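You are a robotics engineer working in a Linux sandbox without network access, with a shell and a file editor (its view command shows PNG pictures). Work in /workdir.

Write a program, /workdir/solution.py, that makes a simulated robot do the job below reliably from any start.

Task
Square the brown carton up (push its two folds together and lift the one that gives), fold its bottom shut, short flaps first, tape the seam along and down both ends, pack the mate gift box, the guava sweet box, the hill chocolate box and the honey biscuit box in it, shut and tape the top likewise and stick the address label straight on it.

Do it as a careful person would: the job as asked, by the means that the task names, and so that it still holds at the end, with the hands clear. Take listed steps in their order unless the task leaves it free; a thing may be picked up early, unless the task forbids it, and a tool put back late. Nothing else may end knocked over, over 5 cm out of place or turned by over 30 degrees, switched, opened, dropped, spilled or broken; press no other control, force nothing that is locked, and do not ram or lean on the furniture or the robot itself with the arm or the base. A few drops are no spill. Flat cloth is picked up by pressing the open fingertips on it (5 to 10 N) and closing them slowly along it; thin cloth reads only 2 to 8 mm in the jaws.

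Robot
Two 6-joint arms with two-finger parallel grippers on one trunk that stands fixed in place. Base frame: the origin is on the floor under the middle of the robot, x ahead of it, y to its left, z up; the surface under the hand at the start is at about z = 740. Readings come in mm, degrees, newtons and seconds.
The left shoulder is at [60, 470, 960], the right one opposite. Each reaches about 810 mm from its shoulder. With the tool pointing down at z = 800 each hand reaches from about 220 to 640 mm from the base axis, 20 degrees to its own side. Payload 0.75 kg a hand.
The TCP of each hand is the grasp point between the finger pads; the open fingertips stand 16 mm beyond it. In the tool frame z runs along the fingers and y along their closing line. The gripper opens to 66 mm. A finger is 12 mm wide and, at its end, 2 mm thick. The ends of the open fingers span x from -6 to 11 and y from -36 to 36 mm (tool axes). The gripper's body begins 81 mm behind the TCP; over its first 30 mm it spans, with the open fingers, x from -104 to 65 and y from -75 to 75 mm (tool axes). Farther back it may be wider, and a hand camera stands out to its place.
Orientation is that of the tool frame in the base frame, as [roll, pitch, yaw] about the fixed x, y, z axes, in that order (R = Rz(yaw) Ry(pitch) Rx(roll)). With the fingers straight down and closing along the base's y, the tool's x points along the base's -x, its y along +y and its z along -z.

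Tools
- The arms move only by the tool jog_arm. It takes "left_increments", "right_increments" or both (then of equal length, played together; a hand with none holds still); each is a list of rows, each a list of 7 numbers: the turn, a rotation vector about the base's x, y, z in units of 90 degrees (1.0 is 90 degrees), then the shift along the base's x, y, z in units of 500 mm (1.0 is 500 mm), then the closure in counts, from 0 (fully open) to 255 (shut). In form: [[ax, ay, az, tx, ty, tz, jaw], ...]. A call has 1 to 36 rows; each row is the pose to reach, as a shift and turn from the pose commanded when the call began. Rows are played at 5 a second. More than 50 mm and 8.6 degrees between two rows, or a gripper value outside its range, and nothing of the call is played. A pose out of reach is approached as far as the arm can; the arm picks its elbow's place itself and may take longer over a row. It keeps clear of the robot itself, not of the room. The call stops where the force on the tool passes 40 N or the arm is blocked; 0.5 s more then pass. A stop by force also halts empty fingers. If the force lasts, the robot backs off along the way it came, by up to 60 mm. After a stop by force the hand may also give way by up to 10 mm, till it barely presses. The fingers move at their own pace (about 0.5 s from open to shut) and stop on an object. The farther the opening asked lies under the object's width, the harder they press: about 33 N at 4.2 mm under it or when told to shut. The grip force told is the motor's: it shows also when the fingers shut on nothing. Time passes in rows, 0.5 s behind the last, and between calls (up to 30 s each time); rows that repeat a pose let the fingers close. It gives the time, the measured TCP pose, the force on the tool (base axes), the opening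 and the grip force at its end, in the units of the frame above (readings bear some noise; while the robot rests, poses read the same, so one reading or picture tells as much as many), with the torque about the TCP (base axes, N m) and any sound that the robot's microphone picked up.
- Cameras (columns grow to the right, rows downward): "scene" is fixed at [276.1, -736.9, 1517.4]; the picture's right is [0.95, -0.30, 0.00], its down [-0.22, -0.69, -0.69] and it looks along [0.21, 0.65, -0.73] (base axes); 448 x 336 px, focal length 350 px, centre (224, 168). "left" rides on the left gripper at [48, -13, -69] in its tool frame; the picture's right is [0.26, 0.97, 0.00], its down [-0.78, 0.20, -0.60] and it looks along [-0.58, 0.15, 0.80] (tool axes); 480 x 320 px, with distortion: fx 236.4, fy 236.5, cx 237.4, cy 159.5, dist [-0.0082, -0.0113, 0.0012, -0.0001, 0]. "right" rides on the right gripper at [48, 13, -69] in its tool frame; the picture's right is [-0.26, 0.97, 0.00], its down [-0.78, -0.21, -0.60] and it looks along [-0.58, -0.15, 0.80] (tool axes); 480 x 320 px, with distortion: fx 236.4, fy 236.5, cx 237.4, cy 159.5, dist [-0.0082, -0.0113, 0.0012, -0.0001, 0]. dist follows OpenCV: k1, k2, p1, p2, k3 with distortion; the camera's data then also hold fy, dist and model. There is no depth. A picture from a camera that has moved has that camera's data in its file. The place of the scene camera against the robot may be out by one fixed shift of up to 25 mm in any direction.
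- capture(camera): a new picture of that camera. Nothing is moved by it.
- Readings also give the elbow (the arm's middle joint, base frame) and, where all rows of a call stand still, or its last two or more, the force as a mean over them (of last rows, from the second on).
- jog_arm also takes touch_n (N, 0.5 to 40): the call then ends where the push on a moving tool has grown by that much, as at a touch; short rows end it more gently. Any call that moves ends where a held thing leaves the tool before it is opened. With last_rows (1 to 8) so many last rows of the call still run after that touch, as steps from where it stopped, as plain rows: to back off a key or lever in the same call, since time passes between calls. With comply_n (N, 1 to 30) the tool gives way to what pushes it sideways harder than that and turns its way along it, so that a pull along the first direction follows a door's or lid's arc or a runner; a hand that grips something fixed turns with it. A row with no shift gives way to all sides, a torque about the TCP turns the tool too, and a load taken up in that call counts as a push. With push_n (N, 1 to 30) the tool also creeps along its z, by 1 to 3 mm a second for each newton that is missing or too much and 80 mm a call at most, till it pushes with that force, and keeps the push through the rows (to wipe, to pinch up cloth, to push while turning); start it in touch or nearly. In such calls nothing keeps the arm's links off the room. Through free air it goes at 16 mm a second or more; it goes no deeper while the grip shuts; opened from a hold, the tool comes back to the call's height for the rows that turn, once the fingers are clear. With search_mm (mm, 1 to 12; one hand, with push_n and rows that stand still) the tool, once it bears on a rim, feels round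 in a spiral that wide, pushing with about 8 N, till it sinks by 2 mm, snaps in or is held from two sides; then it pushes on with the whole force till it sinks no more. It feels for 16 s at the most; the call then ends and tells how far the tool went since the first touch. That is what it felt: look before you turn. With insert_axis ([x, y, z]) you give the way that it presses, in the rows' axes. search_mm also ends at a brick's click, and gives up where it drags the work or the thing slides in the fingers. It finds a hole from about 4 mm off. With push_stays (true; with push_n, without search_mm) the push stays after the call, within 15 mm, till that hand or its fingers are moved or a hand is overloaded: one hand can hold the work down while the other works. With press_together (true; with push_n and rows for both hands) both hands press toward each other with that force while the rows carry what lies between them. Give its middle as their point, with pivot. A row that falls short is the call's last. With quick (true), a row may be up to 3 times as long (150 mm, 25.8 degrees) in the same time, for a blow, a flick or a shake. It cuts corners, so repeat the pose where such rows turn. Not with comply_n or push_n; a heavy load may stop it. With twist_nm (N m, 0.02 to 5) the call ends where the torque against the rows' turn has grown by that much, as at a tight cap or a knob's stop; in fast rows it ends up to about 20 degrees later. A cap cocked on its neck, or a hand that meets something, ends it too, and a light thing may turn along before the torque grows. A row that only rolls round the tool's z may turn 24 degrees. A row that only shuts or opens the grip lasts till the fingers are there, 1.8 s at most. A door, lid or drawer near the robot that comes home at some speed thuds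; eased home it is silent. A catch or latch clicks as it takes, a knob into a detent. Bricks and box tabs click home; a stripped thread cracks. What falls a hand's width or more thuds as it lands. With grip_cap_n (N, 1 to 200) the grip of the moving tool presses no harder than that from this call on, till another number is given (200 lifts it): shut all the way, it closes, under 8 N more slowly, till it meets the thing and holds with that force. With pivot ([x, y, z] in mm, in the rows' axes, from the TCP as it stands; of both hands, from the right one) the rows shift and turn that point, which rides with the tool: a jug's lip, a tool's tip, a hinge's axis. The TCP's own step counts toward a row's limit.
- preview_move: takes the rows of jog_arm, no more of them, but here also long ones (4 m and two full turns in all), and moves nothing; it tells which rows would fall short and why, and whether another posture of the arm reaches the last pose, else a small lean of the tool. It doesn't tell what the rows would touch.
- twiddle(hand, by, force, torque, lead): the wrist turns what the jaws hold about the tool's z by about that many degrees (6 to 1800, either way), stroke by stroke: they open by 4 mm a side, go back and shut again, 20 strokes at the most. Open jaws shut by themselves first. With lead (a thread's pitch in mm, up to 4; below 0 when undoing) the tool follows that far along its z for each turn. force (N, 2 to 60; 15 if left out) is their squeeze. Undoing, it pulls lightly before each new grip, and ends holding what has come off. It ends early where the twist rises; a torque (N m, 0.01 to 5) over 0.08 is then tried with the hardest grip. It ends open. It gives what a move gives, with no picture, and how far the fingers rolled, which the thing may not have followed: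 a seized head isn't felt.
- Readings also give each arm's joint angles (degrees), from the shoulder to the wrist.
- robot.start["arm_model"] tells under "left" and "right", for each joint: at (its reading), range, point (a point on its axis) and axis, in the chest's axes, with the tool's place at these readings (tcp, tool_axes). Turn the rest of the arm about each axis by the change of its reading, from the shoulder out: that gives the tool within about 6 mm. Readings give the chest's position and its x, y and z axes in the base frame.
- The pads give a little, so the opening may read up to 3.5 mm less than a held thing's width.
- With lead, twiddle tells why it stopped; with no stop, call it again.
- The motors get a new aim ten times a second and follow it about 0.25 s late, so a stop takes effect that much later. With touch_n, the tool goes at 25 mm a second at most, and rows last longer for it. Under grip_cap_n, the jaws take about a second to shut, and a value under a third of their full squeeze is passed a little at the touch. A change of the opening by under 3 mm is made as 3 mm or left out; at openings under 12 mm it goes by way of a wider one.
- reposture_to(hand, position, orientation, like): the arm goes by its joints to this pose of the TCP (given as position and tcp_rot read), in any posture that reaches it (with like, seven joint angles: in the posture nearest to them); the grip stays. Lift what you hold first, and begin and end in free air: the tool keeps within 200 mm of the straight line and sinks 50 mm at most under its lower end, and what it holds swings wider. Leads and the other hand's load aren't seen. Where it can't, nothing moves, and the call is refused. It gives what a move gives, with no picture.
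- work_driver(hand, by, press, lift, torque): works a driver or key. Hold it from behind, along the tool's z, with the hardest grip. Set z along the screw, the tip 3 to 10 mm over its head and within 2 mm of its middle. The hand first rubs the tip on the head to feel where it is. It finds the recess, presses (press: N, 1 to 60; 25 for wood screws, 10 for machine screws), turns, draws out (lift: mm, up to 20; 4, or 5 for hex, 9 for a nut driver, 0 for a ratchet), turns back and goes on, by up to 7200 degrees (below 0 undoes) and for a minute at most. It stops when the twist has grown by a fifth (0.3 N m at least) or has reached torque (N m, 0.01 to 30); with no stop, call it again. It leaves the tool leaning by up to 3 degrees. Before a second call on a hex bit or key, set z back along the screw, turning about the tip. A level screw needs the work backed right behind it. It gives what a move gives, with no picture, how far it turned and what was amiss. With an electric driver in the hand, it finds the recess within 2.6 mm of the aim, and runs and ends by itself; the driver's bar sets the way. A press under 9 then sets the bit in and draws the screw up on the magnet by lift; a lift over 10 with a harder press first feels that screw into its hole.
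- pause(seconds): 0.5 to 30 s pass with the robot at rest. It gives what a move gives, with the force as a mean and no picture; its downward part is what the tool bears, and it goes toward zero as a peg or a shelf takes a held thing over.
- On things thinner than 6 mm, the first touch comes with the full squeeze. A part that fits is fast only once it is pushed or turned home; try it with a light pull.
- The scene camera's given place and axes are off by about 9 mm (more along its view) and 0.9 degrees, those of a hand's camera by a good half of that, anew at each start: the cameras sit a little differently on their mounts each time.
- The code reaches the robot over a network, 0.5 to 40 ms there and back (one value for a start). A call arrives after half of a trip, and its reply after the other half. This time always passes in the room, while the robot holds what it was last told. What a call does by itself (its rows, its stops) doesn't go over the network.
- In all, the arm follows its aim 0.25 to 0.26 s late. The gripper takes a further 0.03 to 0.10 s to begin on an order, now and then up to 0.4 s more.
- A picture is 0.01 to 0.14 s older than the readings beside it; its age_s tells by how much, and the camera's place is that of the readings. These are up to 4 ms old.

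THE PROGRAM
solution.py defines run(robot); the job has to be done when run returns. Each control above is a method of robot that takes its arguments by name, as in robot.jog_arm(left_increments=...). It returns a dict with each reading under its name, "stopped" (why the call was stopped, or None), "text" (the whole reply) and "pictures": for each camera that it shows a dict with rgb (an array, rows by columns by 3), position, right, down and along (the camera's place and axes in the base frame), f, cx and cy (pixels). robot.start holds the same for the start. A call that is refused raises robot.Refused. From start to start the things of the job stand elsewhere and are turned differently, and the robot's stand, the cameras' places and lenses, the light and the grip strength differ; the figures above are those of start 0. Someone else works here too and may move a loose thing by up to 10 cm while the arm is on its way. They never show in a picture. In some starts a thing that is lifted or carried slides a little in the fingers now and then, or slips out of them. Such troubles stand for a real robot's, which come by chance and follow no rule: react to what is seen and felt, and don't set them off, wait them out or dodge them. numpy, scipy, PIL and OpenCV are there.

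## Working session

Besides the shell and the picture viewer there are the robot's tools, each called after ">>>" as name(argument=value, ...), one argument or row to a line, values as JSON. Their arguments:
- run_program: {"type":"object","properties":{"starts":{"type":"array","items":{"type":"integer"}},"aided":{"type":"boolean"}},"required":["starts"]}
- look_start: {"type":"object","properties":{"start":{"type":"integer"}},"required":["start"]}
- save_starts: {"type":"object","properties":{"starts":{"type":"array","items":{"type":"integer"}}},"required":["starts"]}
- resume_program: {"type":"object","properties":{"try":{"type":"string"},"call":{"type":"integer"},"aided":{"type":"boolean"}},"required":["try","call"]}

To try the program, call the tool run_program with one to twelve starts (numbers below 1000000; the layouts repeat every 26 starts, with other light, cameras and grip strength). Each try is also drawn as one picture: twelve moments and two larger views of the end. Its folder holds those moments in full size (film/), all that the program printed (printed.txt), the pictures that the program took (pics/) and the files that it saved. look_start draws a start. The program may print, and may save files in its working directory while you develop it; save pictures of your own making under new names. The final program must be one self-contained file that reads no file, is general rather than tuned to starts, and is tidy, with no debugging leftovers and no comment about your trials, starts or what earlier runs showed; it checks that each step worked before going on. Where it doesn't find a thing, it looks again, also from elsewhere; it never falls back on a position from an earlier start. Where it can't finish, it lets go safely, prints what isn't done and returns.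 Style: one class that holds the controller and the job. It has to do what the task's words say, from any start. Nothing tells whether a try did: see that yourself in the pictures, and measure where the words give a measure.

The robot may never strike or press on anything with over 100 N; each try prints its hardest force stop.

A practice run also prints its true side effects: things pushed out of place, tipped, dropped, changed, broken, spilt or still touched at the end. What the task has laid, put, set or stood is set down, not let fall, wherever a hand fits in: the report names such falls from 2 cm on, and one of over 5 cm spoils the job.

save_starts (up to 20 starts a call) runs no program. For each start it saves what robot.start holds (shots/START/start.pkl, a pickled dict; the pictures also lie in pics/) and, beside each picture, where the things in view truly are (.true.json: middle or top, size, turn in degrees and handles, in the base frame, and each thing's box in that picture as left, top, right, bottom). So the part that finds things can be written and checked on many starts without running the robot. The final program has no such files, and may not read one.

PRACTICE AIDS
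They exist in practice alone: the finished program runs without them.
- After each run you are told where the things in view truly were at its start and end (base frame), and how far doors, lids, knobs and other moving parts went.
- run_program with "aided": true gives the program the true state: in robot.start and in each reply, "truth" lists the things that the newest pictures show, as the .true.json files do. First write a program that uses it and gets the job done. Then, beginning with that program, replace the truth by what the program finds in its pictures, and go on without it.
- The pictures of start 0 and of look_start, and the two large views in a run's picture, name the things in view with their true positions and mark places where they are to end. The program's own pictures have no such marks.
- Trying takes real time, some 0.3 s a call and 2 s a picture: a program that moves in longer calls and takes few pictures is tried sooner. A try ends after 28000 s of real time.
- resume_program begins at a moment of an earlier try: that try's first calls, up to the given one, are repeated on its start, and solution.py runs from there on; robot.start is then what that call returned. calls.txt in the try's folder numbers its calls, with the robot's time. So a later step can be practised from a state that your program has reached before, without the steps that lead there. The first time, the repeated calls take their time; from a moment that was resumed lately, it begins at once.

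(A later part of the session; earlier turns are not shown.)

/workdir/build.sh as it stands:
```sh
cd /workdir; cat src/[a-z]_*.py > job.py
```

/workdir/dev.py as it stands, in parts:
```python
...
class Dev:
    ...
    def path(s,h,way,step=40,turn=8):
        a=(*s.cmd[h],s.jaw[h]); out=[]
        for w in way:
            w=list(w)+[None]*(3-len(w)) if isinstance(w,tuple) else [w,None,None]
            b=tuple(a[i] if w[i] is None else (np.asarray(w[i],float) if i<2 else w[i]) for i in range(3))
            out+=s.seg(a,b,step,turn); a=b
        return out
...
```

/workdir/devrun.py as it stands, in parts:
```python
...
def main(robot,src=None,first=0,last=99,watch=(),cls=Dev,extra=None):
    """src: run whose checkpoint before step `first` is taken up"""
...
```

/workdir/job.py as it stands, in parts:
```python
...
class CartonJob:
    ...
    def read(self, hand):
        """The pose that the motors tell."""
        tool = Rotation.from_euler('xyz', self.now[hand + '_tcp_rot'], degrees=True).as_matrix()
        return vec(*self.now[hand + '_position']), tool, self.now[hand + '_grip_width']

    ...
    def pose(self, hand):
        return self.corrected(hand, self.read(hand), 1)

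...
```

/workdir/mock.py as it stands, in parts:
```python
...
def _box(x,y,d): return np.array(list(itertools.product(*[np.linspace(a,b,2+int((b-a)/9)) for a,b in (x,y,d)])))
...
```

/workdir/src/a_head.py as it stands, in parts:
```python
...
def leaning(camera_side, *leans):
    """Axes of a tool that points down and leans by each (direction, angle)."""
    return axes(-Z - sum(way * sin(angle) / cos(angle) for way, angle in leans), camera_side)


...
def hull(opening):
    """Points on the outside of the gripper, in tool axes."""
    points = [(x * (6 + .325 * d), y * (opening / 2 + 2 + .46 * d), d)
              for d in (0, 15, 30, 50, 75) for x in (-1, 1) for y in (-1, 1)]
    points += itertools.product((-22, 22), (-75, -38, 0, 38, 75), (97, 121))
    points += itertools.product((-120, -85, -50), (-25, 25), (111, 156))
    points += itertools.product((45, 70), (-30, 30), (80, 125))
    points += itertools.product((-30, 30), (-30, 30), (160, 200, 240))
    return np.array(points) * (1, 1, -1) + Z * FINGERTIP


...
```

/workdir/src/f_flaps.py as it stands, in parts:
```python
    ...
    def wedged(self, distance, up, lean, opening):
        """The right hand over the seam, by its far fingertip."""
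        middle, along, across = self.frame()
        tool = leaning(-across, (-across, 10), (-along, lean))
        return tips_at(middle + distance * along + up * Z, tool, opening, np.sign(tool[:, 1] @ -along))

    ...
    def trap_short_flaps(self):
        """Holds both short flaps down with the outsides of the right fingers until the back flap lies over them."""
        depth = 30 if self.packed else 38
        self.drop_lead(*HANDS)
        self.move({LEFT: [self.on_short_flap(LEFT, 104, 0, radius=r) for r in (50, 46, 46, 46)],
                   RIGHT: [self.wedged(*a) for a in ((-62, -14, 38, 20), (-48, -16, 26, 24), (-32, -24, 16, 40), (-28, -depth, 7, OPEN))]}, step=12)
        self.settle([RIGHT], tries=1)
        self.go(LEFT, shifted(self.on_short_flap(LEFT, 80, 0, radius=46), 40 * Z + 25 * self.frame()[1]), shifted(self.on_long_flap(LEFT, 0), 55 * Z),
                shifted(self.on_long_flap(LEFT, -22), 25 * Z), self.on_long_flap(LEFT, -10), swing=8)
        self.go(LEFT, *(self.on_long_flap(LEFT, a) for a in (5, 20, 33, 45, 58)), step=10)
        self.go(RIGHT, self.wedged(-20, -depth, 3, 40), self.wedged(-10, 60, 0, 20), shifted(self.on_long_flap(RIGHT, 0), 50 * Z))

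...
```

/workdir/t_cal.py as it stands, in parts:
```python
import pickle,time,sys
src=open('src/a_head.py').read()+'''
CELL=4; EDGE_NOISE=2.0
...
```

```bash
cd /workdir; cat devrun.py; cat mock.py; cat lg.py; python3 lg.py 080 1 30
```

```text
"""development wrapper: logging, checkpoints, resume"""
import sys,os,time,pickle,glob,traceback,re
sys.path.insert(0,'/workdir')
import numpy as np, cv2
import job
from job import *
np.set_printoptions(precision=1,suppress=True,linewidth=220)
LOG=open('log.txt','w')
def log(*a): print(*a,file=LOG,flush=True)
def say(*a): print(*a); log(*a)
class Link:
    def __init__(s,robot,n=0): s.r=robot; s.start=robot.start; s.Refused=robot.Refused; s.n=n; s.truth={}; s.wall={}; s.fresh={}; s.note(robot.start)
    def note(s,r):
        s.fresh={t['name']:t for t in r.get('truth') or []}; s.truth.update(s.fresh)
    def __getattr__(s,name):
        def call(**kw):
            t=time.time(); r=getattr(s.r,name)(**kw); s.n+=1; s.wall[name]=s.wall.get(name,0)+time.time()-t; s.note(r); return r
        return call
    def brief(s):
        f=s.fresh; out=[]
        for k in ('brown carton','brown carton back wall'):
            if k in f: out.append('%s %s %s %s'%(k[13:] or 'front',f[k]['centre'],f[k].get('yaw',''),f[k].get('tilt','')))
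        out+=['%s %.0f'%(''.join(w[0] for w in n.split()[2:]),t['now']) for n,t in sorted(f.items()) if 'now' in t]
        return ' '.join(out)
def where():
    return '>'.join('%s:%d'%(f.name,f.lineno) for f in traceback.extract_stack() if f.filename.endswith('job.py') and f.name not in('go','move','grip','send','run'))[-60:]
class Dev(CartonJob):
    watch=()
    def send(self,rows,**o):
        r=super().send(rows,**o); w=where()
        extra=[l for l in self.now['text'].split('\n') if not l.startswith(('left_','right_','chest','time_s','left joints','right joints','stops so far','truth'))]
        log('#%d t%.0f %s rows %d'%(self.robot.n,self.now['time_s'],w,max(map(len,rows.values()))),*['| %s tips %s lag %s F %s w %.1f q %s'%(h[0],self.tips(h),self.lag(h),self.force(h),self.read(h)[2],self.joints(h).round().astype(int)) for h in rows],[e[:150] for e in extra] or '')
        if any(re.search(k,w) for k in self.watch): self.peek()
        elif self.robot.fresh and not w.startswith(('survey','make_room')): log('      T',self.robot.brief())
        return r
    def peek(self,cam='scene'):
        P=self.robot.capture(camera=cam)['pictures'][cam]; cv2.imwrite('p%03d.png'%self.robot.n,P['rgb'][...,::-1]); log('      P%d'%self.robot.n,self.robot.brief())
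    def view_of(self,hand,shot,joints,pose):
        pickle.dump(dict(hand=hand,shot=shot,joints=joints,pose=pose,truth=self.robot.fresh,fault=self.fault,tint=dict(self.table_tint)),open('v%03d.pkl'%self.robot.n,'wb'))
        v=super().view_of(hand,shot,joints,pose); v.n=self.robot.n; log('#%d look'%v.n,hand,where(),self.robot.brief()); return v
    def fit(self,views,model,guess,*a,**k):
        r=super().fit(views,model,guess,*a,**k); log('   fit',where(),vec(*guess),'->',r[0],'sd',r[1],'agree %.2f'%r[2])
        for v in views:
            if not hasattr(v,'im'): v.im=cv2.resize(np.uint8(v.rgb[...,::-1]),None,fx=1.5,fy=1.5)
            if len(views)>2 and (len(guess)<7 and k.get('calibrate') or len(guess)==4): continue
            for c,F in model(r[0]): cv2.polylines(v.im,[np.int32(np.clip(q*1.5+.25,-3000,3000)*8) for q in self.project(v,F)],True,(255,255,0) if r[2]>.6 else (255,0,255),1,cv2.LINE_AA,3)
            cv2.imwrite('f%03d.png'%v.n,v.im)
        return r
def startno(): return int(os.getcwd().split('start')[-1])
def main(robot,src=None,first=0,last=99,watch=(),cls=Dev,extra=None):
    """src: run whose checkpoint before step `first` is taken up"""
    link=Link(robot); j=cls(link); j.watch=watch
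    if src is not None:
        n,state=pickle.load(open(glob.glob('/workdir/runs/%03d_start%d/ck%02d.pkl'%(src,startno(),first))[0],'rb')); j.__dict__.update(state); link.n=n; j.watch=watch
    t0=time.time(); steps=j.steps()
    def check(k):
        pickle.dump((link.n,{a:b for a,b in j.__dict__.items() if a!='robot'}|{'now':{a:b for a,b in j.now.items() if a not in('pictures','truth')}}),open('ck%02d.pkl'%k,'wb'))
    try:
        for k in range(first,min(last+1,len(steps))):
            check(k); say('== step %d %s: call %d, sim %.0f, wall %.0f'%(k,steps[k][0],link.n,j.now['time_s'],time.time()-t0)); steps[k][1]()
        check(k+1); say('== end: call %d, sim %.0f, wall %.0f'%(link.n,j.now['time_s'],time.time()-t0),{a:round(b) for a,b in link.wall.items()})
        if extra: extra(j)
    except Exception as e:
        say('FAILED at call',link.n,traceback.format_exc()[-700:])
    return j
"""kinematic dry run of job.py: python3 mock.py START..."""
import sys,pickle,json,traceback,time
sys.path.insert(0,'/workdir')
from job import *
import job
np.set_printoptions(precision=0,suppress=True,linewidth=200)
def where(): return '>'.join('%s:%d'%(f.name,f.lineno) for f in traceback.extract_stack() if f.filename.endswith('job.py') and f.name not in('go','move','grip','send','run','<lambda>','<genexpr>'))[-70:]
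def truth(s):
    T={}
    for k in (s,):
        for c in ['scene','left','right']:
            for t in json.load(open(f'/workdir/shots/{k}/pics/000_{c}.true.json'))['things']: T[t['name']]=t
    return T
from scipy.spatial import cKDTree
def _box(x,y,d): return np.array(list(itertools.product(*[np.linspace(a,b,2+int((b-a)/9)) for a,b in (x,y,d)])))
_fix=np.vstack([_box((-22,22),(-75,75),(97,121)),_box((-120,-22),(-25,25),(111,156)),_box((45,70),(-30,30),(80,125)),_box((-30,30),(-30,30),(121,240))])
def dense(pose):
    F=[(x*(6+.325*d),sd*(pose[2]/2+y*(2+.46*d)),d) for d in range(0,80,8) for x in (-1,0,1) for y in (0,1) for sd in (-1,1)]
    return (np.vstack([F,_fix])*(1,1,-1)+Z*16)@pose[1].T+pose[0]
def hands(a,b):
    A,B=dense(a),dense(b); d,i=cKDTree(A).query(B); k=d.argmin(); return d[k]-20,'left part',(A[i[k]]-a[0])@a[1],'right part',(B[k]-b[0])@b[1],'left at',a[0]
class Rob:
    class Refused(Exception): pass
    def __init__(s,n):
        s.start=pickle.load(open(f'/workdir/shots/{n}/start.pkl','rb')); s.r={k:v for k,v in s.start.items() if k!='pictures'}; s.t=0; s.calls=0; s.pics=0; s.j=None; s.seen=set()
        s.cmd={h:(vec(*s.r[h+'_position'])+Z*8,np.diag([-1.,1,-1]),66) for h in HANDS}
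    def warn(s,kind,*a):
        w=where()
        if (w,kind) not in s.seen: s.seen.add((w,kind)); print('  ',w,kind,*a)
    def put(s,h,pose,q):
        p=nudged(h,pose,q,sag(q)); s.cmd[h]=pose
        s.r[h+'_position']=p[0]; s.r[h+'_tcp_rot']=Rotation.from_matrix(p[1]).as_euler('xyz',degrees=True); s.r[h+'_grip_width']=pose[2]; s.r[h+'_joint angles']=np.insert(q,2,0)
    def out(s): s.calls+=1; return dict(s.r,stopped=None,text='heard: snap',time_s=s.t)
    def jog_arm(s,**kw):
        c0=dict(s.cmd); hs=[h for h in HANDS if h+'_increments' in kw]; n=len(kw[hs[0]+'_increments']); worst={}
        for k in range(n):
            for h in hs:
                w=np.array(kw[h+'_increments'][k]); pose=(c0[h][0]+w[3:6]*500,turn(w[:3]*90)@c0[h][1],66*(1-w[6]/255)); f=3 if kw.get('quick') else 1
                assert steps(s.cmd[h],pose,50*f,8.6*f)<=1,'row too long'
                q0=np.delete(s.r[h+'_joint angles'],2); fl=min((False,True),key=lambda f:np.abs(inverse(h,pose,f)-q0).sum()); q=inverse(h,pose,fl)
                def note(kind,v,*a):
                    if v<0 and v<worst.get(kind,(0,))[0]: worst[kind]=(round(v),)+a
                note(h+' reach',leeway(h,pose,fl)-1.5,pose[0],q); note(h+' jump',60-np.abs(q-q0).max(),q0,q)
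                s.put(h,pose,q); P=s.j.body(h,pose)
                for name,b in s.j.obstacles.items():
                    if name=='table': note(h+' table',clearance(P[8:],[b])+6,pose[0])
                    elif 'take_box' in where() and 'box' in name: pass
                    elif name!='carton' or kw.get('quick'): note(h+' '+name,clearance(P,[b])+(0 if name!='carton' else 6),pose[0])
            if norm(s.cmd[LEFT][0]-s.cmd[RIGHT][0])<400: note('hands',*hands(s.cmd[LEFT],s.cmd[RIGHT]))
        for k,v in worst.items(): s.warn(k,*v)
        s.t+=n*.2+.5; return s.out()
    def reposture_to(s,hand,position,orientation,like):
        pose=(vec(*position),Rotation.from_euler('xyz',orientation,degrees=True).as_matrix(),s.cmd[hand][2]); q=np.delete(like,2)
        if leeway(hand,pose,q[4]<0)<2: s.warn('repost reach',q)
        s.put(hand,pose,q); s.t+=4; return s.out()
    def pause(s,seconds): s.t+=seconds; return s.out()
class Dry(CartonJob):
    def look(self,hand): self.robot.pics+=1; return SimpleNamespace(hand=hand)
    def holds(self,*a): return True
    def lag(self,hand): return -heading(self.flat[2])*20 if 'pinch_folds' in where() and 'settle' not in where() else np.zeros(3)
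    def tips(self,hand,side=0):
        p=super().tips(hand,side)
        if 'raise_fold' in where() and hand==RIGHT: p=p+heading(self.flat[2])*18
        if 'pinch_folds' in where(): p[2]=max(p[2],TABLE); p=p+heading(self.flat[2])*18*(hand==RIGHT and p[2]>744)
        return p
    def cover(self,views,shape,guess,strides): return vec(*guess)
    def fit(self,views,model,guess,spread,*a,**k): return vec(*guess),np.zeros(len(guess)),1
    def seek_box(self,name,views,*a): return self.boxes.get(name)
    def seek_gun(self,*a): return True
    def seek_label(self,*a): return True
    def study(self,views):
        T=self.T
        if 'brown carton' in T: c=T['brown carton']; self.flat=vec(*(vec(*c['centre'])-122*heading(c['yaw']))[:2],c['yaw'])
        else: c=T['brown carton back wall']; self.flat=vec(*(vec(*c['centre'])-292*heading(-90))[:2],-90)
        for n,(col,size) in BOXES.items():
            t=T.get(n,dict(centre=(400,290,0),yaw=0)); self.note_box(n,SimpleNamespace(foot=vec(*t['centre'][:2],TABLE),yaw=t['yaw'],size=size))
        t=T['address label']; self.label=vec(*t['centre'][:2],t['yaw']+90)
        self.note_label()
        t=T.get('red tape gun',dict(centre=(460,self.flat[1]-540,0),yaw=15)); self.gun=vec(*t['centre'][:2],t['yaw']); self.obstacles['gun']=block((*self.gun[:2],TABLE),self.gun[2],(307,125,58))
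        x,y=self.cells[...,0],self.cells[...,1]; self.tabletop=(x>215)&(x<760)&(y<480); self.keep_free=self.body(LEFT,self.at_folds(*self.flat_spot(-90))[LEFT]); self.floor=self.tabletop&((self.cells-vec(*self.flat[:2],TABLE))@heading(self.flat[2])<0)
if __name__=='__main__':
  for n in map(int,sys.argv[1:]):
    r=Rob(n); j=Dry(r); r.j=j; j.T=truth(n); print('start',n); out=[]
    try:
        for name,step in j.steps():
            t,c=r.t,time.process_time(); step(); name=='make room' and print('   ',[(*b.foot[:2].astype(int).tolist(),int(b.yaw),j.well_placed(k,b)) for k,b in j.boxes.items()]); name[:6]=='square' and print('    flat',j.flat,round(j.flat_cost(*j.flat))); out.append('%s %.0f+%.0f'%(name.split()[0]+name.split()[-1][:3],r.t-t,time.process_time()-c))
    except Exception as e: print('  FAILED',name,repr(e),where() or traceback.format_exc()[-400:] if not isinstance(e,RuntimeError) else '')
    print('   t %.0f calls %d pics %d'%(r.t,r.calls,r.pics),'; '.join(out))
import sys,glob,re
# lg.py RUN[_START] [first call] [last call]
a=sys.argv[1].split('_'); f=glob.glob('/workdir/runs/%03d_start%s/log.txt'%(int(a[0]),a[1] if len(a)>1 else '*'))[0]
lo=int(sys.argv[2]) if len(sys.argv)>2 else 0; hi=int(sys.argv[3]) if len(sys.argv)>3 else 10**9; n=0
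Q=len(sys.argv)>4
for l in open(f):
    m=re.match(r'#(\d+)',l)
    if m: n=int(m.group(1))
    if not lo<=n<=hi: continue
    l=l.rstrip()
    if not Q: l=re.sub(r' q \[[^\]]*\]','',l)
    l=re.sub(r'(-?\d+)\.\d?(?=[ \],])',lambda m:str(round(float(m.group(0)))),l); l=re.sub(r' +',' ',l).replace('[ ','[').replace(' ]',']')
    l=re.sub(r'\S*>(\w+:\d+>\w+:\d+)',r'\1',l); l=re.sub(r'>(travel|look|follow|settle):\d+',r'>\1',l); l=re.sub(r' back wall \[[^\]]*\]','',l); l=l.replace('rows ','r').replace(' tips','').replace(',','')
    if ' look ' in l: l=l.split('>look')[0]
    print(l[:250])
```

```bash
cd /workdir; python3 lg.py 080 101 125; ls runs/080_start0 | head -50; ls runs/081_start0
```

```text
#102 t121 fold_short_flaps:1149>travel r6 | l [255 -28 1034] lag [1 -1 1] F [-7 10 -5] w 66 | r [463 -148 1034] lag [-2 -2 1] F [-1 -1 0] w 66.0
 T front [420 -13 876] 156 90 bbf 0 btf -0 bw 104 fbf 0 ftf 1 lbf -0 ltf -0 lw 76 rbf -0 rw 76
#103 t122 <lambda>:1414>fold_short_flaps:1150 r3 | l [248 -39 988] lag [-1 -1 1] F [1 -2 3] w 66 | r [470 -140 988] lag [0 0 1] F [1 0 3] w 66.0
 T front [420 -13 876] 156 90 bbf 0 btf -0 bw 104 fbf 0 ftf 1 lbf -0 ltf -0 lw 76 rbf -0 rw 76
#104 t123 <lambda>:1414>fold_short_flaps:1151 r1 | l [247 -39 987] lag [0 -1 2] F [1 -1 2] w 2 | r [469 -140 985] lag [0 0 4] F [-4 -3 0] w 2.3
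 T front [419 -14 876] 156 90 bbf 0 btf -0 bw 105 fbf 0 ftf 1 lbf 0 ltf -0 lw 75 rbf -0 rw 75
#105 t125 <lambda>:1414>fold_short_flaps:1158 r9 | l [255 -53 987] lag [0 -1 2] F [2 -3 0] w 2 | r [479 -148 986] lag [1 -1 3] F [-9 -4 -1] w 2.3
 T front [403 -11 877] 157 90 bbf 0 btf -0 bw 88 fbf 0 ftf 1 lbf -0 ltf -0 lw 92 rbf 0 rw 92
#106 t126 fold_short_flaps:1162>follow r2 | l [262 -59 986] lag [4 0 2] F [-5 11 -2] w 13 | r [470 -146 987] lag [-2 2 1] F [-4 -4 -2] w 12.6
 T front [408 -14 876] 157 90 bbf 0 btf 0 bw 92 fbf 0 ftf 1 lbf 5 ltf -0 lw 88 rbf 4 rw 88
#107 t127 fold_short_flaps:1162>follow r2 | l [270 -64 986] lag [7 2 1] F [-6 11 -2] w 18 | r [462 -144 987] lag [-5 5 0] F [-5 -6 -1] w 18.1
 T front [412 -18 876] 157 90 bbf 0 btf 0 bw 95 fbf 0 ftf 1 lbf 11 ltf -0 lw 85 rbf 10 rw 85
#108 t128 fold_short_flaps:1162>follow r2 | l [280 -70 984] lag [7 3 0] F [-4 3 4] w 25 | r [453 -139 986] lag [-6 4 -1] F [-2 -5 0] w 25.0
 T front [415 -19 876] 157 90 bbf 0 btf 0 bw 96 fbf 0 ftf 1 lbf 19 ltf -0 lw 84 rbf 17 rw 84
#109 t129 fold_short_flaps:1162>follow r2 | l [290 -75 982] lag [8 3 -1] F [0 -10 3] w 31 | r [441 -133 982] lag [-4 3 -1] F [-2 -6 0] w 30.6
 T front [415 -20 876] 157 90 bbf -1 btf 0 bw 96 fbf -1 ftf 1 lbf 31 ltf -0 lw 84 rbf 28 rw 84
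#110 t130 fold_short_flaps:1162>follow r2 | l [307 -78 974] lag [2 2 0] F [-1 -6 1] w 36 | r [428 -128 974] lag [-3 2 0] F [-1 -6 0] w 36.3
 T front [416 -19 876] 155 90 bbf -2 btf 0 bw 95 fbf -2 ftf 1 lbf 47 ltf -0 lw 85 rbf 45 rw 85
#111 t131 fold_short_flaps:1162>follow r2 | l [319 -80 968] lag [-2 0 -3] F [0 -9 4] w 41 | r [419 -124 966] lag [-1 2 -1] F [-3 -6 2] w 40.8
 T front [416 -18 876] 155 90 bbf -2 btf 0 bw 94 fbf -2 ftf 1 lbf 62 ltf -0 lw 86 rbf 61 rw 86
#112 t132 fold_short_flaps:1162>follow r2 | l [327 -80 954] lag [-7 -1 -3] F [0 -8 3] w 36 | r [412 -119 952] lag [3 -2 -2] F [-4 -7 3] w 35.8
 T front [416 -15 876] 154 90 bbf -2 btf -0 bw 93 fbf -2 ftf 2 lbf 79 ltf -0 lw 87 rbf 77 rw 87
#113 t133 fold_short_flaps:1162>follow r2 | l [328 -78 939] lag [-11 -2 -4] F [2 -8 3] w 27 | r [410 -117 934] lag [8 -6 1] F [-8 -5 1] w 27.7
 T front [416 -13 876] 154 90 bbf -2 btf -1 bw 92 fbf -2 ftf 3 lbf 95 ltf -0 lw 88 rbf 90 rw 88
#114 t134 fold_short_flaps:1162>follow r2 | l [324 -74 920] lag [-12 -4 2] F [2 -2 5] w 20 | r [412 -116 922] lag [10 -8 0] F [-9 -5 3] w 19.2
 T front [416 -13 876] 154 90 bbf -2 btf -1 bw 92 fbf -2 ftf 3 lbf 102 ltf -0 lw 88 rbf 104 rw 88
== step 6 trap the short bottom flaps: call 114 sim 134 wall 58
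#115 t136 trap_short_flaps:1183 r10 | l [300 -70 917] lag [-4 -1 -3] F [1 -6 0] w 0 | r [370 -89 896] lag [-2 1 -3] F [6 6 2] w 65.5
 P116 front [413 -11 876] 155 90 bbf -2 btf -0 bw 92 fbf -1 ftf 2 lbf 108 ltf -0 lw 88 rbf 103
#117 t137 trap_short_flaps:1185>settle r1 | r [368 -90 891] lag [-1 2 2] F [-2 -4 3] w 65.4
 T front [412 -12 876] 155 90 bbf -2 btf 0 bw 92 fbf -1 ftf 1 lbf 109 ltf -0 lw 88 rbf 107
#118 t140 trap_short_flaps:1186 r11 | l [338 39 992] lag [1 0 3] F [0 0 2] w 0.0
 P119 front [412 -11 876] 155 90 bbf -2 btf 0 bw 92 fbf -1 ftf 1 lbf 109 ltf -0 lw 88 rbf 107
#120 t142 trap_short_flaps:1188 r10 | l [350 2 951] lag [-35 -24 8] F [1 16 1] w 0.0
 P121 front [398 -18 876] 165 90 bbf -1 btf 0 bw 92 fbf -4 ftf 1 lbf 108 ltf -0 lw 88 rbf 107 rtf -0
#122 t144 trap_short_flaps:1189 r9 | r [343 -180 1040] lag [1 0 6] F [4 4 3] w 0.0
 P123 front [371 -29 876] 180 90 bbf -1 btf 0 bw 92 fbf -0 ftf 1 lbf 64 ltf -0 lw 88 rbf 63 rtf -0
== step 7 fold the long bottom flaps: call 123 sim 144 wall 109
#124 t146 fold_long_flaps:1192 r8 | l [310 -31 923] lag [0 -1 2] F [0 0 2] w 0 | r [339 -184 997] lag [2 -6 -2] F [-1 0 2] w 0.0
 P125 front [367 -39 878] -179 90 bbf -0 btf 2 bw 93 fbf -0 ftf 0 lbf 64 lw 87 rbf 63 rtf -0 rw 87
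calls.txt
ck05.pkl
ck06.pkl
ck07.pkl
f131.png
f132.png
f134.png
f135.png
f137.png
f138.png
film
film.png
log.txt
p116.png
p119.png
p121.png
p123.png
p125.png
p127.png
p129.png
pics
printed.txt
solution.py
v131.pkl
v132.pkl
v134.pkl
v135.pkl
v137.pkl
v138.pkl
calls.txt
film
film.png
g0.pkl
g1.pkl
g2.pkl
log.txt
pics
printed.txt
solution.py
v002.pkl
v004.pkl
v006.pkl
```

```bash
cd /workdir; cat crop.py; python3 crop.py 080 2 5 150 20 310 170 p116 p119 p121 p123
```

```text
import sys,cv2,numpy as np,glob
# crop.py RUN cols scale x0 y0 x1 y1 names..
run=sys.argv[1]; R=glob.glob('/workdir/runs/%03d_%s'%(int(run.split('_')[0]),'start'+run.split('_')[1] if '_' in run else '*'))[0]+'/'
cols=int(sys.argv[2]); sc=float(sys.argv[3]); x0,y0,x1,y1=map(int,sys.argv[4:8]); ims=[]
for n in sys.argv[8:]:
  for f in sorted(glob.glob(R+n+'.png')):
    i=cv2.resize(cv2.imread(f)[y0:y1,x0:x1],None,fx=sc,fy=sc,interpolation=cv2.INTER_CUBIC); cv2.putText(i,f.split('/')[-1][:-4],(3,14),cv2.FONT_HERSHEY_SIMPLEX,0.5,(0,255,255),1); ims.append(i)
while len(ims)%cols: ims.append(ims[0]*0)
cv2.imwrite('/workdir/view/a.png',np.vstack([np.hstack(ims[k:k+cols]) for k in range(0,len(ims),cols)]))
```

View /workdir/view/a.png

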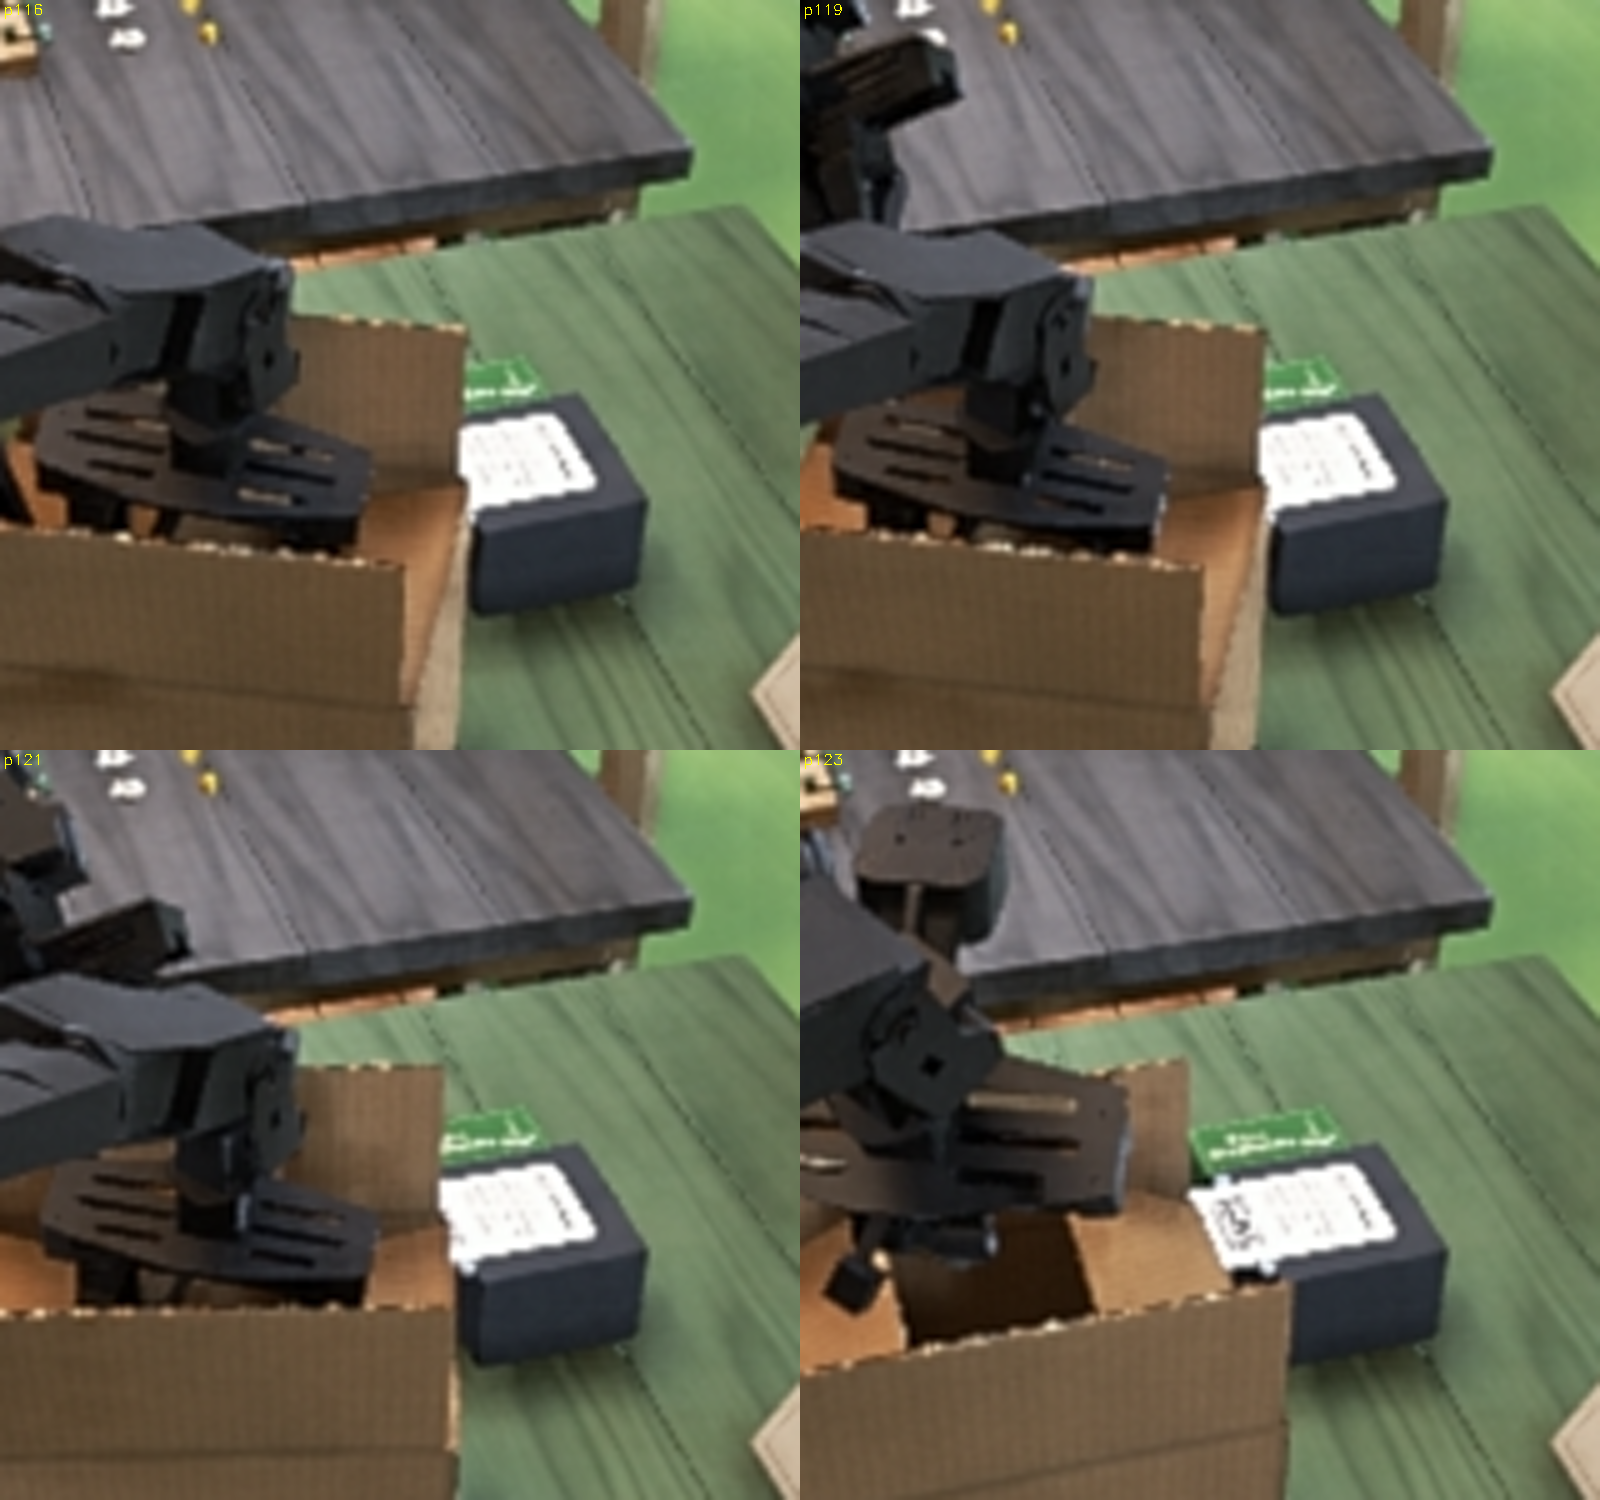

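```bash
cd /workdir; python3 - <<'E'
import re
p='src/a_head.py'; s=open(p).read()
s=s.replace("""    points = [(x * (6 + .325 * d), y * (opening / 2 + 2 + .46 * d), d)
              for d in (0, 15, 30, 50, 75) for x in (-1, 1) for y in (-1, 1)]
    points += itertools.product((-22, 22), (-75, -38, 0, 38, 75), (97, 121))
    points += itertools.product((-120, -85, -50), (-25, 25), (111, 156))
    points += itertools.product((45, 70), (-30, 30), (80, 125))
""","""    points = [(x * (6 + .4 * min(d, 57)), y * (opening / 2 + 2 + .5 * min(d, 57)), d)
              for d in (0, 15, 30, 52, 75) for x in (-1, 1) for y in (-1, 1)]
    points += itertools.product((-22, 22), (-75, -38, 0, 38, 75), (92, 121))
    points += itertools.product((-122, -85, -50), (-25, 25), (109, 156))
    points += itertools.product((42, 65), (-22, 22), (83, 110))
""")
open(p,'w').write(s)
p='mock.py'; s=open(p).read()
s=s.replace("_box((-22,22),(-75,75),(97,121)),_box((-120,-22),(-25,25),(111,156)),_box((45,70),(-30,30),(80,125))","_box((-22,22),(-78,78),(90,121)),_box((-125,-22),(-25,25),(109,156)),_box((42,65),(-22,22),(83,110))")
s=s.replace("(x*(6+.325*d),sd*(pose[2]/2+y*(2+.46*d)),d)","(x*(6+.4*min(d,57)),sd*(pose[2]/2+y*(2+.5*min(d,57))),d)")
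open(p,'w').write(s)
p='src/f_flaps.py'; s=open(p).read()
s=s.replace("tool = leaning(-across, (-across, 10), (-along, lean))","tool = leaning(-across, (-across, 13), (-along, lean))")
s=s.replace("depth = 30 if self.packed else 38","depth = 27")
s=s.replace("(-32, -24, 16, 40)","(-34, -21, 16, 40)")
open(p,'w').write(s)
E
sh build.sh; python3 mock.py 0
cat > solution.py <<'E'
import sys; sys.path.insert(0,'/workdir')
from devrun import *
def run(robot): main(robot,src=79,first=5,last=10,watch=(r'(trap_short|long)_flaps:\d+$',r'tape:\d+$',r'turn_over:\d+$'))
E
```

```text
start 0
    [(270, 315, 75, True), (326, 167, 131, True), (375, 255, 120, True), (497, 194, -89, True)]
    flat [381. -15. -90.] 2
   trap_short_flaps:1183 hands 0 left part [ -4.  78. -74.] right part [ -22.   78. -105.] left at [285. -66. 941.]
   tape:1268>take_gun:1227 right gun -4 [ 414. -615.  811.]
   tape:1268>take_gun:1229 right gun -27 [ 415. -616.  783.]
   tape:1268>take_gun:1231 right gun -26 [ 418. -618.  771.]
   tape:1268>take_gun:1232 right gun -27 [ 417. -617.  788.]
   tape:1291>put_gun:1245 right table -40 [ 418. -618.  771.]
   tape:1291>put_gun:1246 right table -40 [ 418. -618.  771.]
   trap_short_flaps:1189 hands -1 left part [ 13.  78. -74.] right part [-125.   25.  -93.] left at [334. -15. 894.]
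   t 392 calls 205 pics 48 findthi 8+1; makeroo 20+1; placepla 0+0; squareup 35+2; standup 19+0; foldfla 14+0; trapfla 10+0; foldfla 10+0; tapebot 61+1; turnove 20+1; packbox 66+2; foldfla 13+0; trapfla 10+0; foldfla 10+0; tapetop 60+1; stickon 36+0
```

>>> resume_program(
  try="079_start0",
  call=101,
  aided=true,
)

```text
start 0: the program ran to its end; ended at 156 s after 36 calls; force stops 1, the hardest at 41 N; side effects: none; picture: runs/082_start0/film.png
truly, at the start (base frame, mm): brown carton middle [420.0, -165.0, 742.0], turned -90.0 degrees; mate gift box middle [330.0, 25.0, 760.0], turned 0.0 degrees; brown carton inside top [375.0, -165.0, 828.0], turned -90.0 degrees; guava sweet box middle [326.0, 167.0, 757.0], turned 131.0 degrees; hill chocolate box middle [481.0, 93.0, 753.0], turned -162.0 degrees; honey biscuit box middle [497.0, 194.0, 760.0], turned -89.0 degrees; address label middle [590.0, 80.0, 815.0], turned -90.0 degrees; brown carton left bottom flap middle [330.0, -130.0, 749.0], turned to 0.0 degrees (shut 90.0, open 0.0); brown carton front bottom flap middle [326.0, -165.0, 742.0], turned to 0.0 degrees (shut 90.0, open 0.0); brown carton left wall middle [420.0, -130.0, 749.0], turned to 2.0 degrees (shut 90.0, open 0.0); label feeder middle [616.0, 80.0, 777.0], turned -90.0 degrees; brown carton back bottom flap middle [326.0, -335.0, 752.0], turned to 0.0 degrees (shut 90.0, open 0.0); brown carton left top flap middle [510.0, -130.0, 749.0], turned to 0.0 degrees (shut 90.0, open 0.0); brown carton front top flap middle [514.0, -165.0, 742.0], turned to 0.0 degrees (shut 90.0, open 0.0); brown carton back wall middle [420.0, -335.0, 752.0], turned to 178.0 degrees (shut 90.0, open 0.0); brown carton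 right bottom flap middle [330.0, -370.0, 745.0], turned to -0.0 degrees (shut 90.0, open 0.0)
truly, at the end (base frame, mm): brown carton middle [367.0, -28.0, 876.0], turned -171.0 degrees; mate gift box middle [621.0, 207.0, 760.0], turned -180.0 degrees; brown carton inside top [380.0, -114.0, 921.0], turned -171.0 degrees; guava sweet box middle [300.0, 163.0, 757.0], turned 90.0 degrees; hill chocolate box middle [376.0, 255.0, 753.0], turned -60.0 degrees; honey biscuit box middle [497.0, 194.0, 760.0], turned -89.0 degrees; address label middle [590.0, 80.0, 815.0], turned -90.0 degrees; brown carton back bottom flap middle [387.0, -200.0, 970.0], turned to -0.1 degrees (shut 90.0, open 0.0); brown carton right bottom flap middle [293.0, -128.0, 946.0], turned to 58.1 degrees (shut 90.0, open 0.0); brown carton front bottom flap middle [367.0, -28.0, 970.0], turned to 0.8 degrees (shut 90.0, open 0.0); brown carton back wall middle [387.0, -200.0, 876.0], turned to 92.2 degrees (shut 90.0, open 0.0); brown carton left bottom flap middle [461.0, -100.0, 946.0], turned to 58.7 degrees (shut 90.0, open 0.0); brown carton right wall middle [257.0, -133.0, 876.0], turned to 87.8 degrees (shut 90.0, open 0.0)
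truly, parts that move: brown carton left bottom flap turns from 90 (shut) to 0 (open) degrees: 0 at the start, -0.3 to 103.3 on the way, 58.7 at the end; brown carton front bottom flap turns from 90 (shut) to 0 (open) degrees: 0 at the start, -3.3 to 4.8 on the way, 0.8 at the end; brown carton left wall turns from 90 (shut) to 0 (open) degrees: 2 at the start, 2 to 92.1 on the way, 87.8 at the end; brown carton back bottom flap turns from 90 (shut) to 0 (open) degrees: 0 at the start, -2.7 to 4.4 on the way, -0.1 at the end; brown carton left top flap turns from 90 (shut) to 0 (open) degrees: 0 at the start, 0 to 0 on the way, -0 at the end; brown carton front top flap turns from 90 (shut) to 0 (open) degrees: 0 at the start, 0 to 3.6 on the way, 0.6 at the end; brown carton back wall turns from 90 (shut) to 0 (open) degrees: 178 at the start, 87.9 to 178 on the way, 92.2 at the end; brown carton right bottom flap turns from 90 (shut) to 0 (open) degrees: -0 at the start, -0.2 to 101.8 on the way, 58.1 at the end
== step 5 fold the short bottom flaps: call 101, sim 119, wall 0
== step 6 trap the short bottom flaps: call 114, sim 134, wall 46
== step 7 fold the long bottom flaps: call 122, sim 143, wall 79
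FAILED at call 137 ~~~~~~~~~~~~~^^^^^^^^^^^^^^^^^
  File "/workdir/job.py", line 1121, in see_carton
    self.note_carton(c.rim, self.find_card(views, lambda *v: carton_shape(c.rim, *v), [(*c.place, c.shear, *c.flaps)],
                            ~~~~~~~~~~~~~~^^^^^^^^^^^^^^^^^^^^^^^^^^^^^^^^^^^^^^^^^^^^^^^^^^^^^^^^^^^^^^^^^^^^^^^^^^^^
                                           (8, 8, 2, 0, 0, 0, 0, 0), (30, 30, 10, 8) + (play,) * 4))
                                           ^^^^^^^^^^^^^^^^^^^^^^^^^^^^^^^^^^^^^^^^^^^^^^^^^^^^^^^^
  File "/workdir/job.py", line 937, in find_card
    raise RuntimeError('the carton is not to be seen as it should be')
RuntimeError: the carton is not to be seen as it should be
```

```bash
cd /workdir; python3 lg.py 082 114 220
```

```text
#114 t134 fold_short_flaps:1162>follow r2 | l [325 -74 923] lag [-12 -4 0] F [4 -1 5] w 19 | r [412 -115 922] lag [10 -9 0] F [-11 -4 3] w 19.2
 T front [416 -12 876] 154 90 bbf -2 btf -1 bw 92 fbf -2 ftf 3 lbf 103 ltf -0 lw 88 rbf 102 rtf -0 rw 88
== step 6 trap the short bottom flaps: call 114 sim 134 wall 46
#115 t136 trap_short_flaps:1183 r9 | l [301 -70 919] lag [-5 -1 -5] F [3 -7 1] w 0 | r [370 -89 905] lag [-2 1 -1] F [6 5 0] w 65.5
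 P116 front [413 -11 876] 155 90 bbf -2 btf 0 bw 92 fbf -2 ftf 1 lbf 103 ltf -0 lw 88 rbf 101 rtf -0 rw 88
#117 t139 trap_short_flaps:1186 r11 | l [339 40 993] lag [1 -1 2] F [0 0 3] w 0.0
 P118 front [413 -10 876] 155 90 bbf -2 btf 0 bw 92 fbf -1 ftf 1 lbf 103 ltf -0 lw 88 rbf 101 rtf -0 rw 88
#119 t141 trap_short_flaps:1188 r10 | l [317 -18 956] lag [-3 -4 4] F [-3 8 2] w 0.0
 P120 front [359 -18 876] -176 90 bbf -1 btf 0 bw 88 fbf 5 ftf 1 lbf 103 ltf -0 lw 92 rbf 96 rtf -0 rw 92
#121 t143 trap_short_flaps:1189 r8 | r [346 -180 1044] lag [-1 0 3] F [4 4 2] w 0.0
 P122 front [361 -21 876] -174 90 bbf -1 btf 0 bw 91 fbf 2 ftf 1 lbf 59 ltf -0 lw 89 rbf 58 rtf -0 rw 89
== step 7 fold the long bottom flaps: call 122 sim 143 wall 79
#123 t146 fold_long_flaps:1192 r8 | l [311 -32 926] lag [-1 0 -2] F [0 1 6] w 0 | r [340 -185 1006] lag [0 -4 -11] F [-5 -4 10] w 0.0
 P124 front [363 -30 876] -172 90 bbf 2 btf 2 bw 92 fbf 1 ftf 0 lbf 59 ltf -0 lw 88 rbf 58 rtf -0 rw 88
#125 t149 fold_long_flaps:1194 r17 | r [372 -120 973] lag [0 0 0] F [-5 -6 8] w 0 ['stopped in row 16 (right hand): the force on the tool passed its limit at 41 N (the readings are from after the stop); the commanded pose is now the m']
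 P126 front [364 -24 876] -172 90 bbf 4 btf -3 bw 90 fbf 1 ftf 4 lbf 59 ltf -0 lw 90 rbf 58 rtf -0 rw 90
#127 t151 fold_long_flaps:1195 r8 | l [316 27 1010] lag [1 2 3] F [4 -6 0] w 0 | r [349 -168 1014] lag [0 -2 8] F [0 1 -2] w 0.0
 P128 front [367 -28 876] -171 90 bbf -0 btf -0 bw 92 fbf 1 ftf 1 lbf 59 ltf -0 lw 88 rbf 58 rtf -0 rw 88
#129 t153 overview:917>travel r6 | l [324 187 1117] lag [2 2 0] F [0 0 -4] w 66 | r [326 -334 1107] lag [1 -1 4] F [-1 1 -4] w 66.0
 T front [367 -28 876] -171 90 bbf -0 btf -0 bw 92 fbf 1 ftf 1 lbf 59 ltf -0 lw 88 rbf 58 rtf -0 rw 88
#130 look left overview:918
#131 look right overview:918
 fit see_boxes:726>seek_box:712 [300 165 740 90] -> [300 165 740 90] sd [20 20 2 10] agree 0.00
 fit see_boxes:726>seek_box:712 [497 196 740 91] -> [497 200 741 91] sd [1 0 1 1] agree 1.00
 fit see_boxes:726>seek_box:712 [615 210 740 0] -> [621 214 740 2] sd [2 1 2 1] agree 1.00
 fit see_boxes:726>seek_box:712 [375 255 740 120] -> [375 255 740 120] sd [20 20 2 10] agree 0.00
 fit see_carton:1121>find_card:931 [356 -122 95 0 88 88 50 50] -> [378 -112 99 -2 88 88 52 49] sd [0 1 0 0 8 8 6 8] agree 0.47
 fit see_carton:1121>find_card:931 [372 -90 67 0 88 88 50 50] -> [375 -112 97 -3 88 88 54 61] sd [1 1 1 1 8 8 4 5] agree 0.35
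#132 t155 find_card:926>travel r2 | l [312 213 1167] lag [0 0 0] F [0 -1 -5] w 66 | r [312 -361 1160] lag [1 1 2] F [0 0 -4] w 66.0
 T front [367 -28 876] -171 90 bbf -0 btf -0 bw 92 fbf 1 lbf 59 rbf 58 rw 88
#133 look left find_card:927
#134 look right find_card:927
 fit see_carton:1121>find_card:931 [340 -114 95 0 88 88 50 50] -> [378 -111 99 -2 88 88 58 57] sd [1 1 0 0 8 8 5 3] agree 0.47
 fit see_carton:1121>find_card:931 [372 -90 67 0 88 88 50 50] -> [377 -78 76 14 88 88 52 5] sd [1 2 1 1 8 8 6 2] agree 0.36
#135 t156 find_card:926>travel r2 | l [298 236 1215] lag [0 0 -2] F [-2 1 -5] w 66 | r [299 -383 1206] lag [0 1 1] F [-4 0 -5] w 66.0
 T front [367 -28 876] -171 90 bbf -0 bw 92 fbf 1 lbf 59 rbf 58 rw 88
#136 look left find_card:927
#137 look right find_card:927
 fit see_carton:1121>find_card:931 [340 -122 75 0 88 88 50 50] -> [374 -113 98 -3 88 88 52 52] sd [1 1 1 1 8 8 6 8] agree 0.33
 fit see_carton:1121>find_card:931 [372 -90 67 0 88 88 50 50] -> [375 -100 90 4 88 88 11 8] sd [1 3 1 1 8 8 2 3] agree 0.52
FAILED at call 137 ~~~~~~~~~~~~~^^^^^^^^^^^^^^^^^
 File "/workdir/job.py" line 1121 in see_carton
 self.note_carton(c.rim self.find_card(views lambda *v: carton_shape(c.rim *v) [(*c.place c.shear *c.flaps)]
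 ~~~~~~~~~~~~~~^^^^^^^^^^^^^^^^^^^^^^^^^^^^^^^^^^^^^^^^^^^^^^^^^^^^^^^^^^^^^^^^^^^^^^^^^^^^
 (8 8 2 0 0 0 0 0) (30 30 10 8) + (play) * 4))
 ^^^^^^^^^^^^^^^^^^^^^^^^^^^^^^^^^^^^^^^^^^^^^^^^^^^^^^^^
 File "/workdir/job.py" line 937 in find_card
 raise RuntimeError('the carton is not to be seen as it should be')
RuntimeError: the carton is not to be seen as it should be
```

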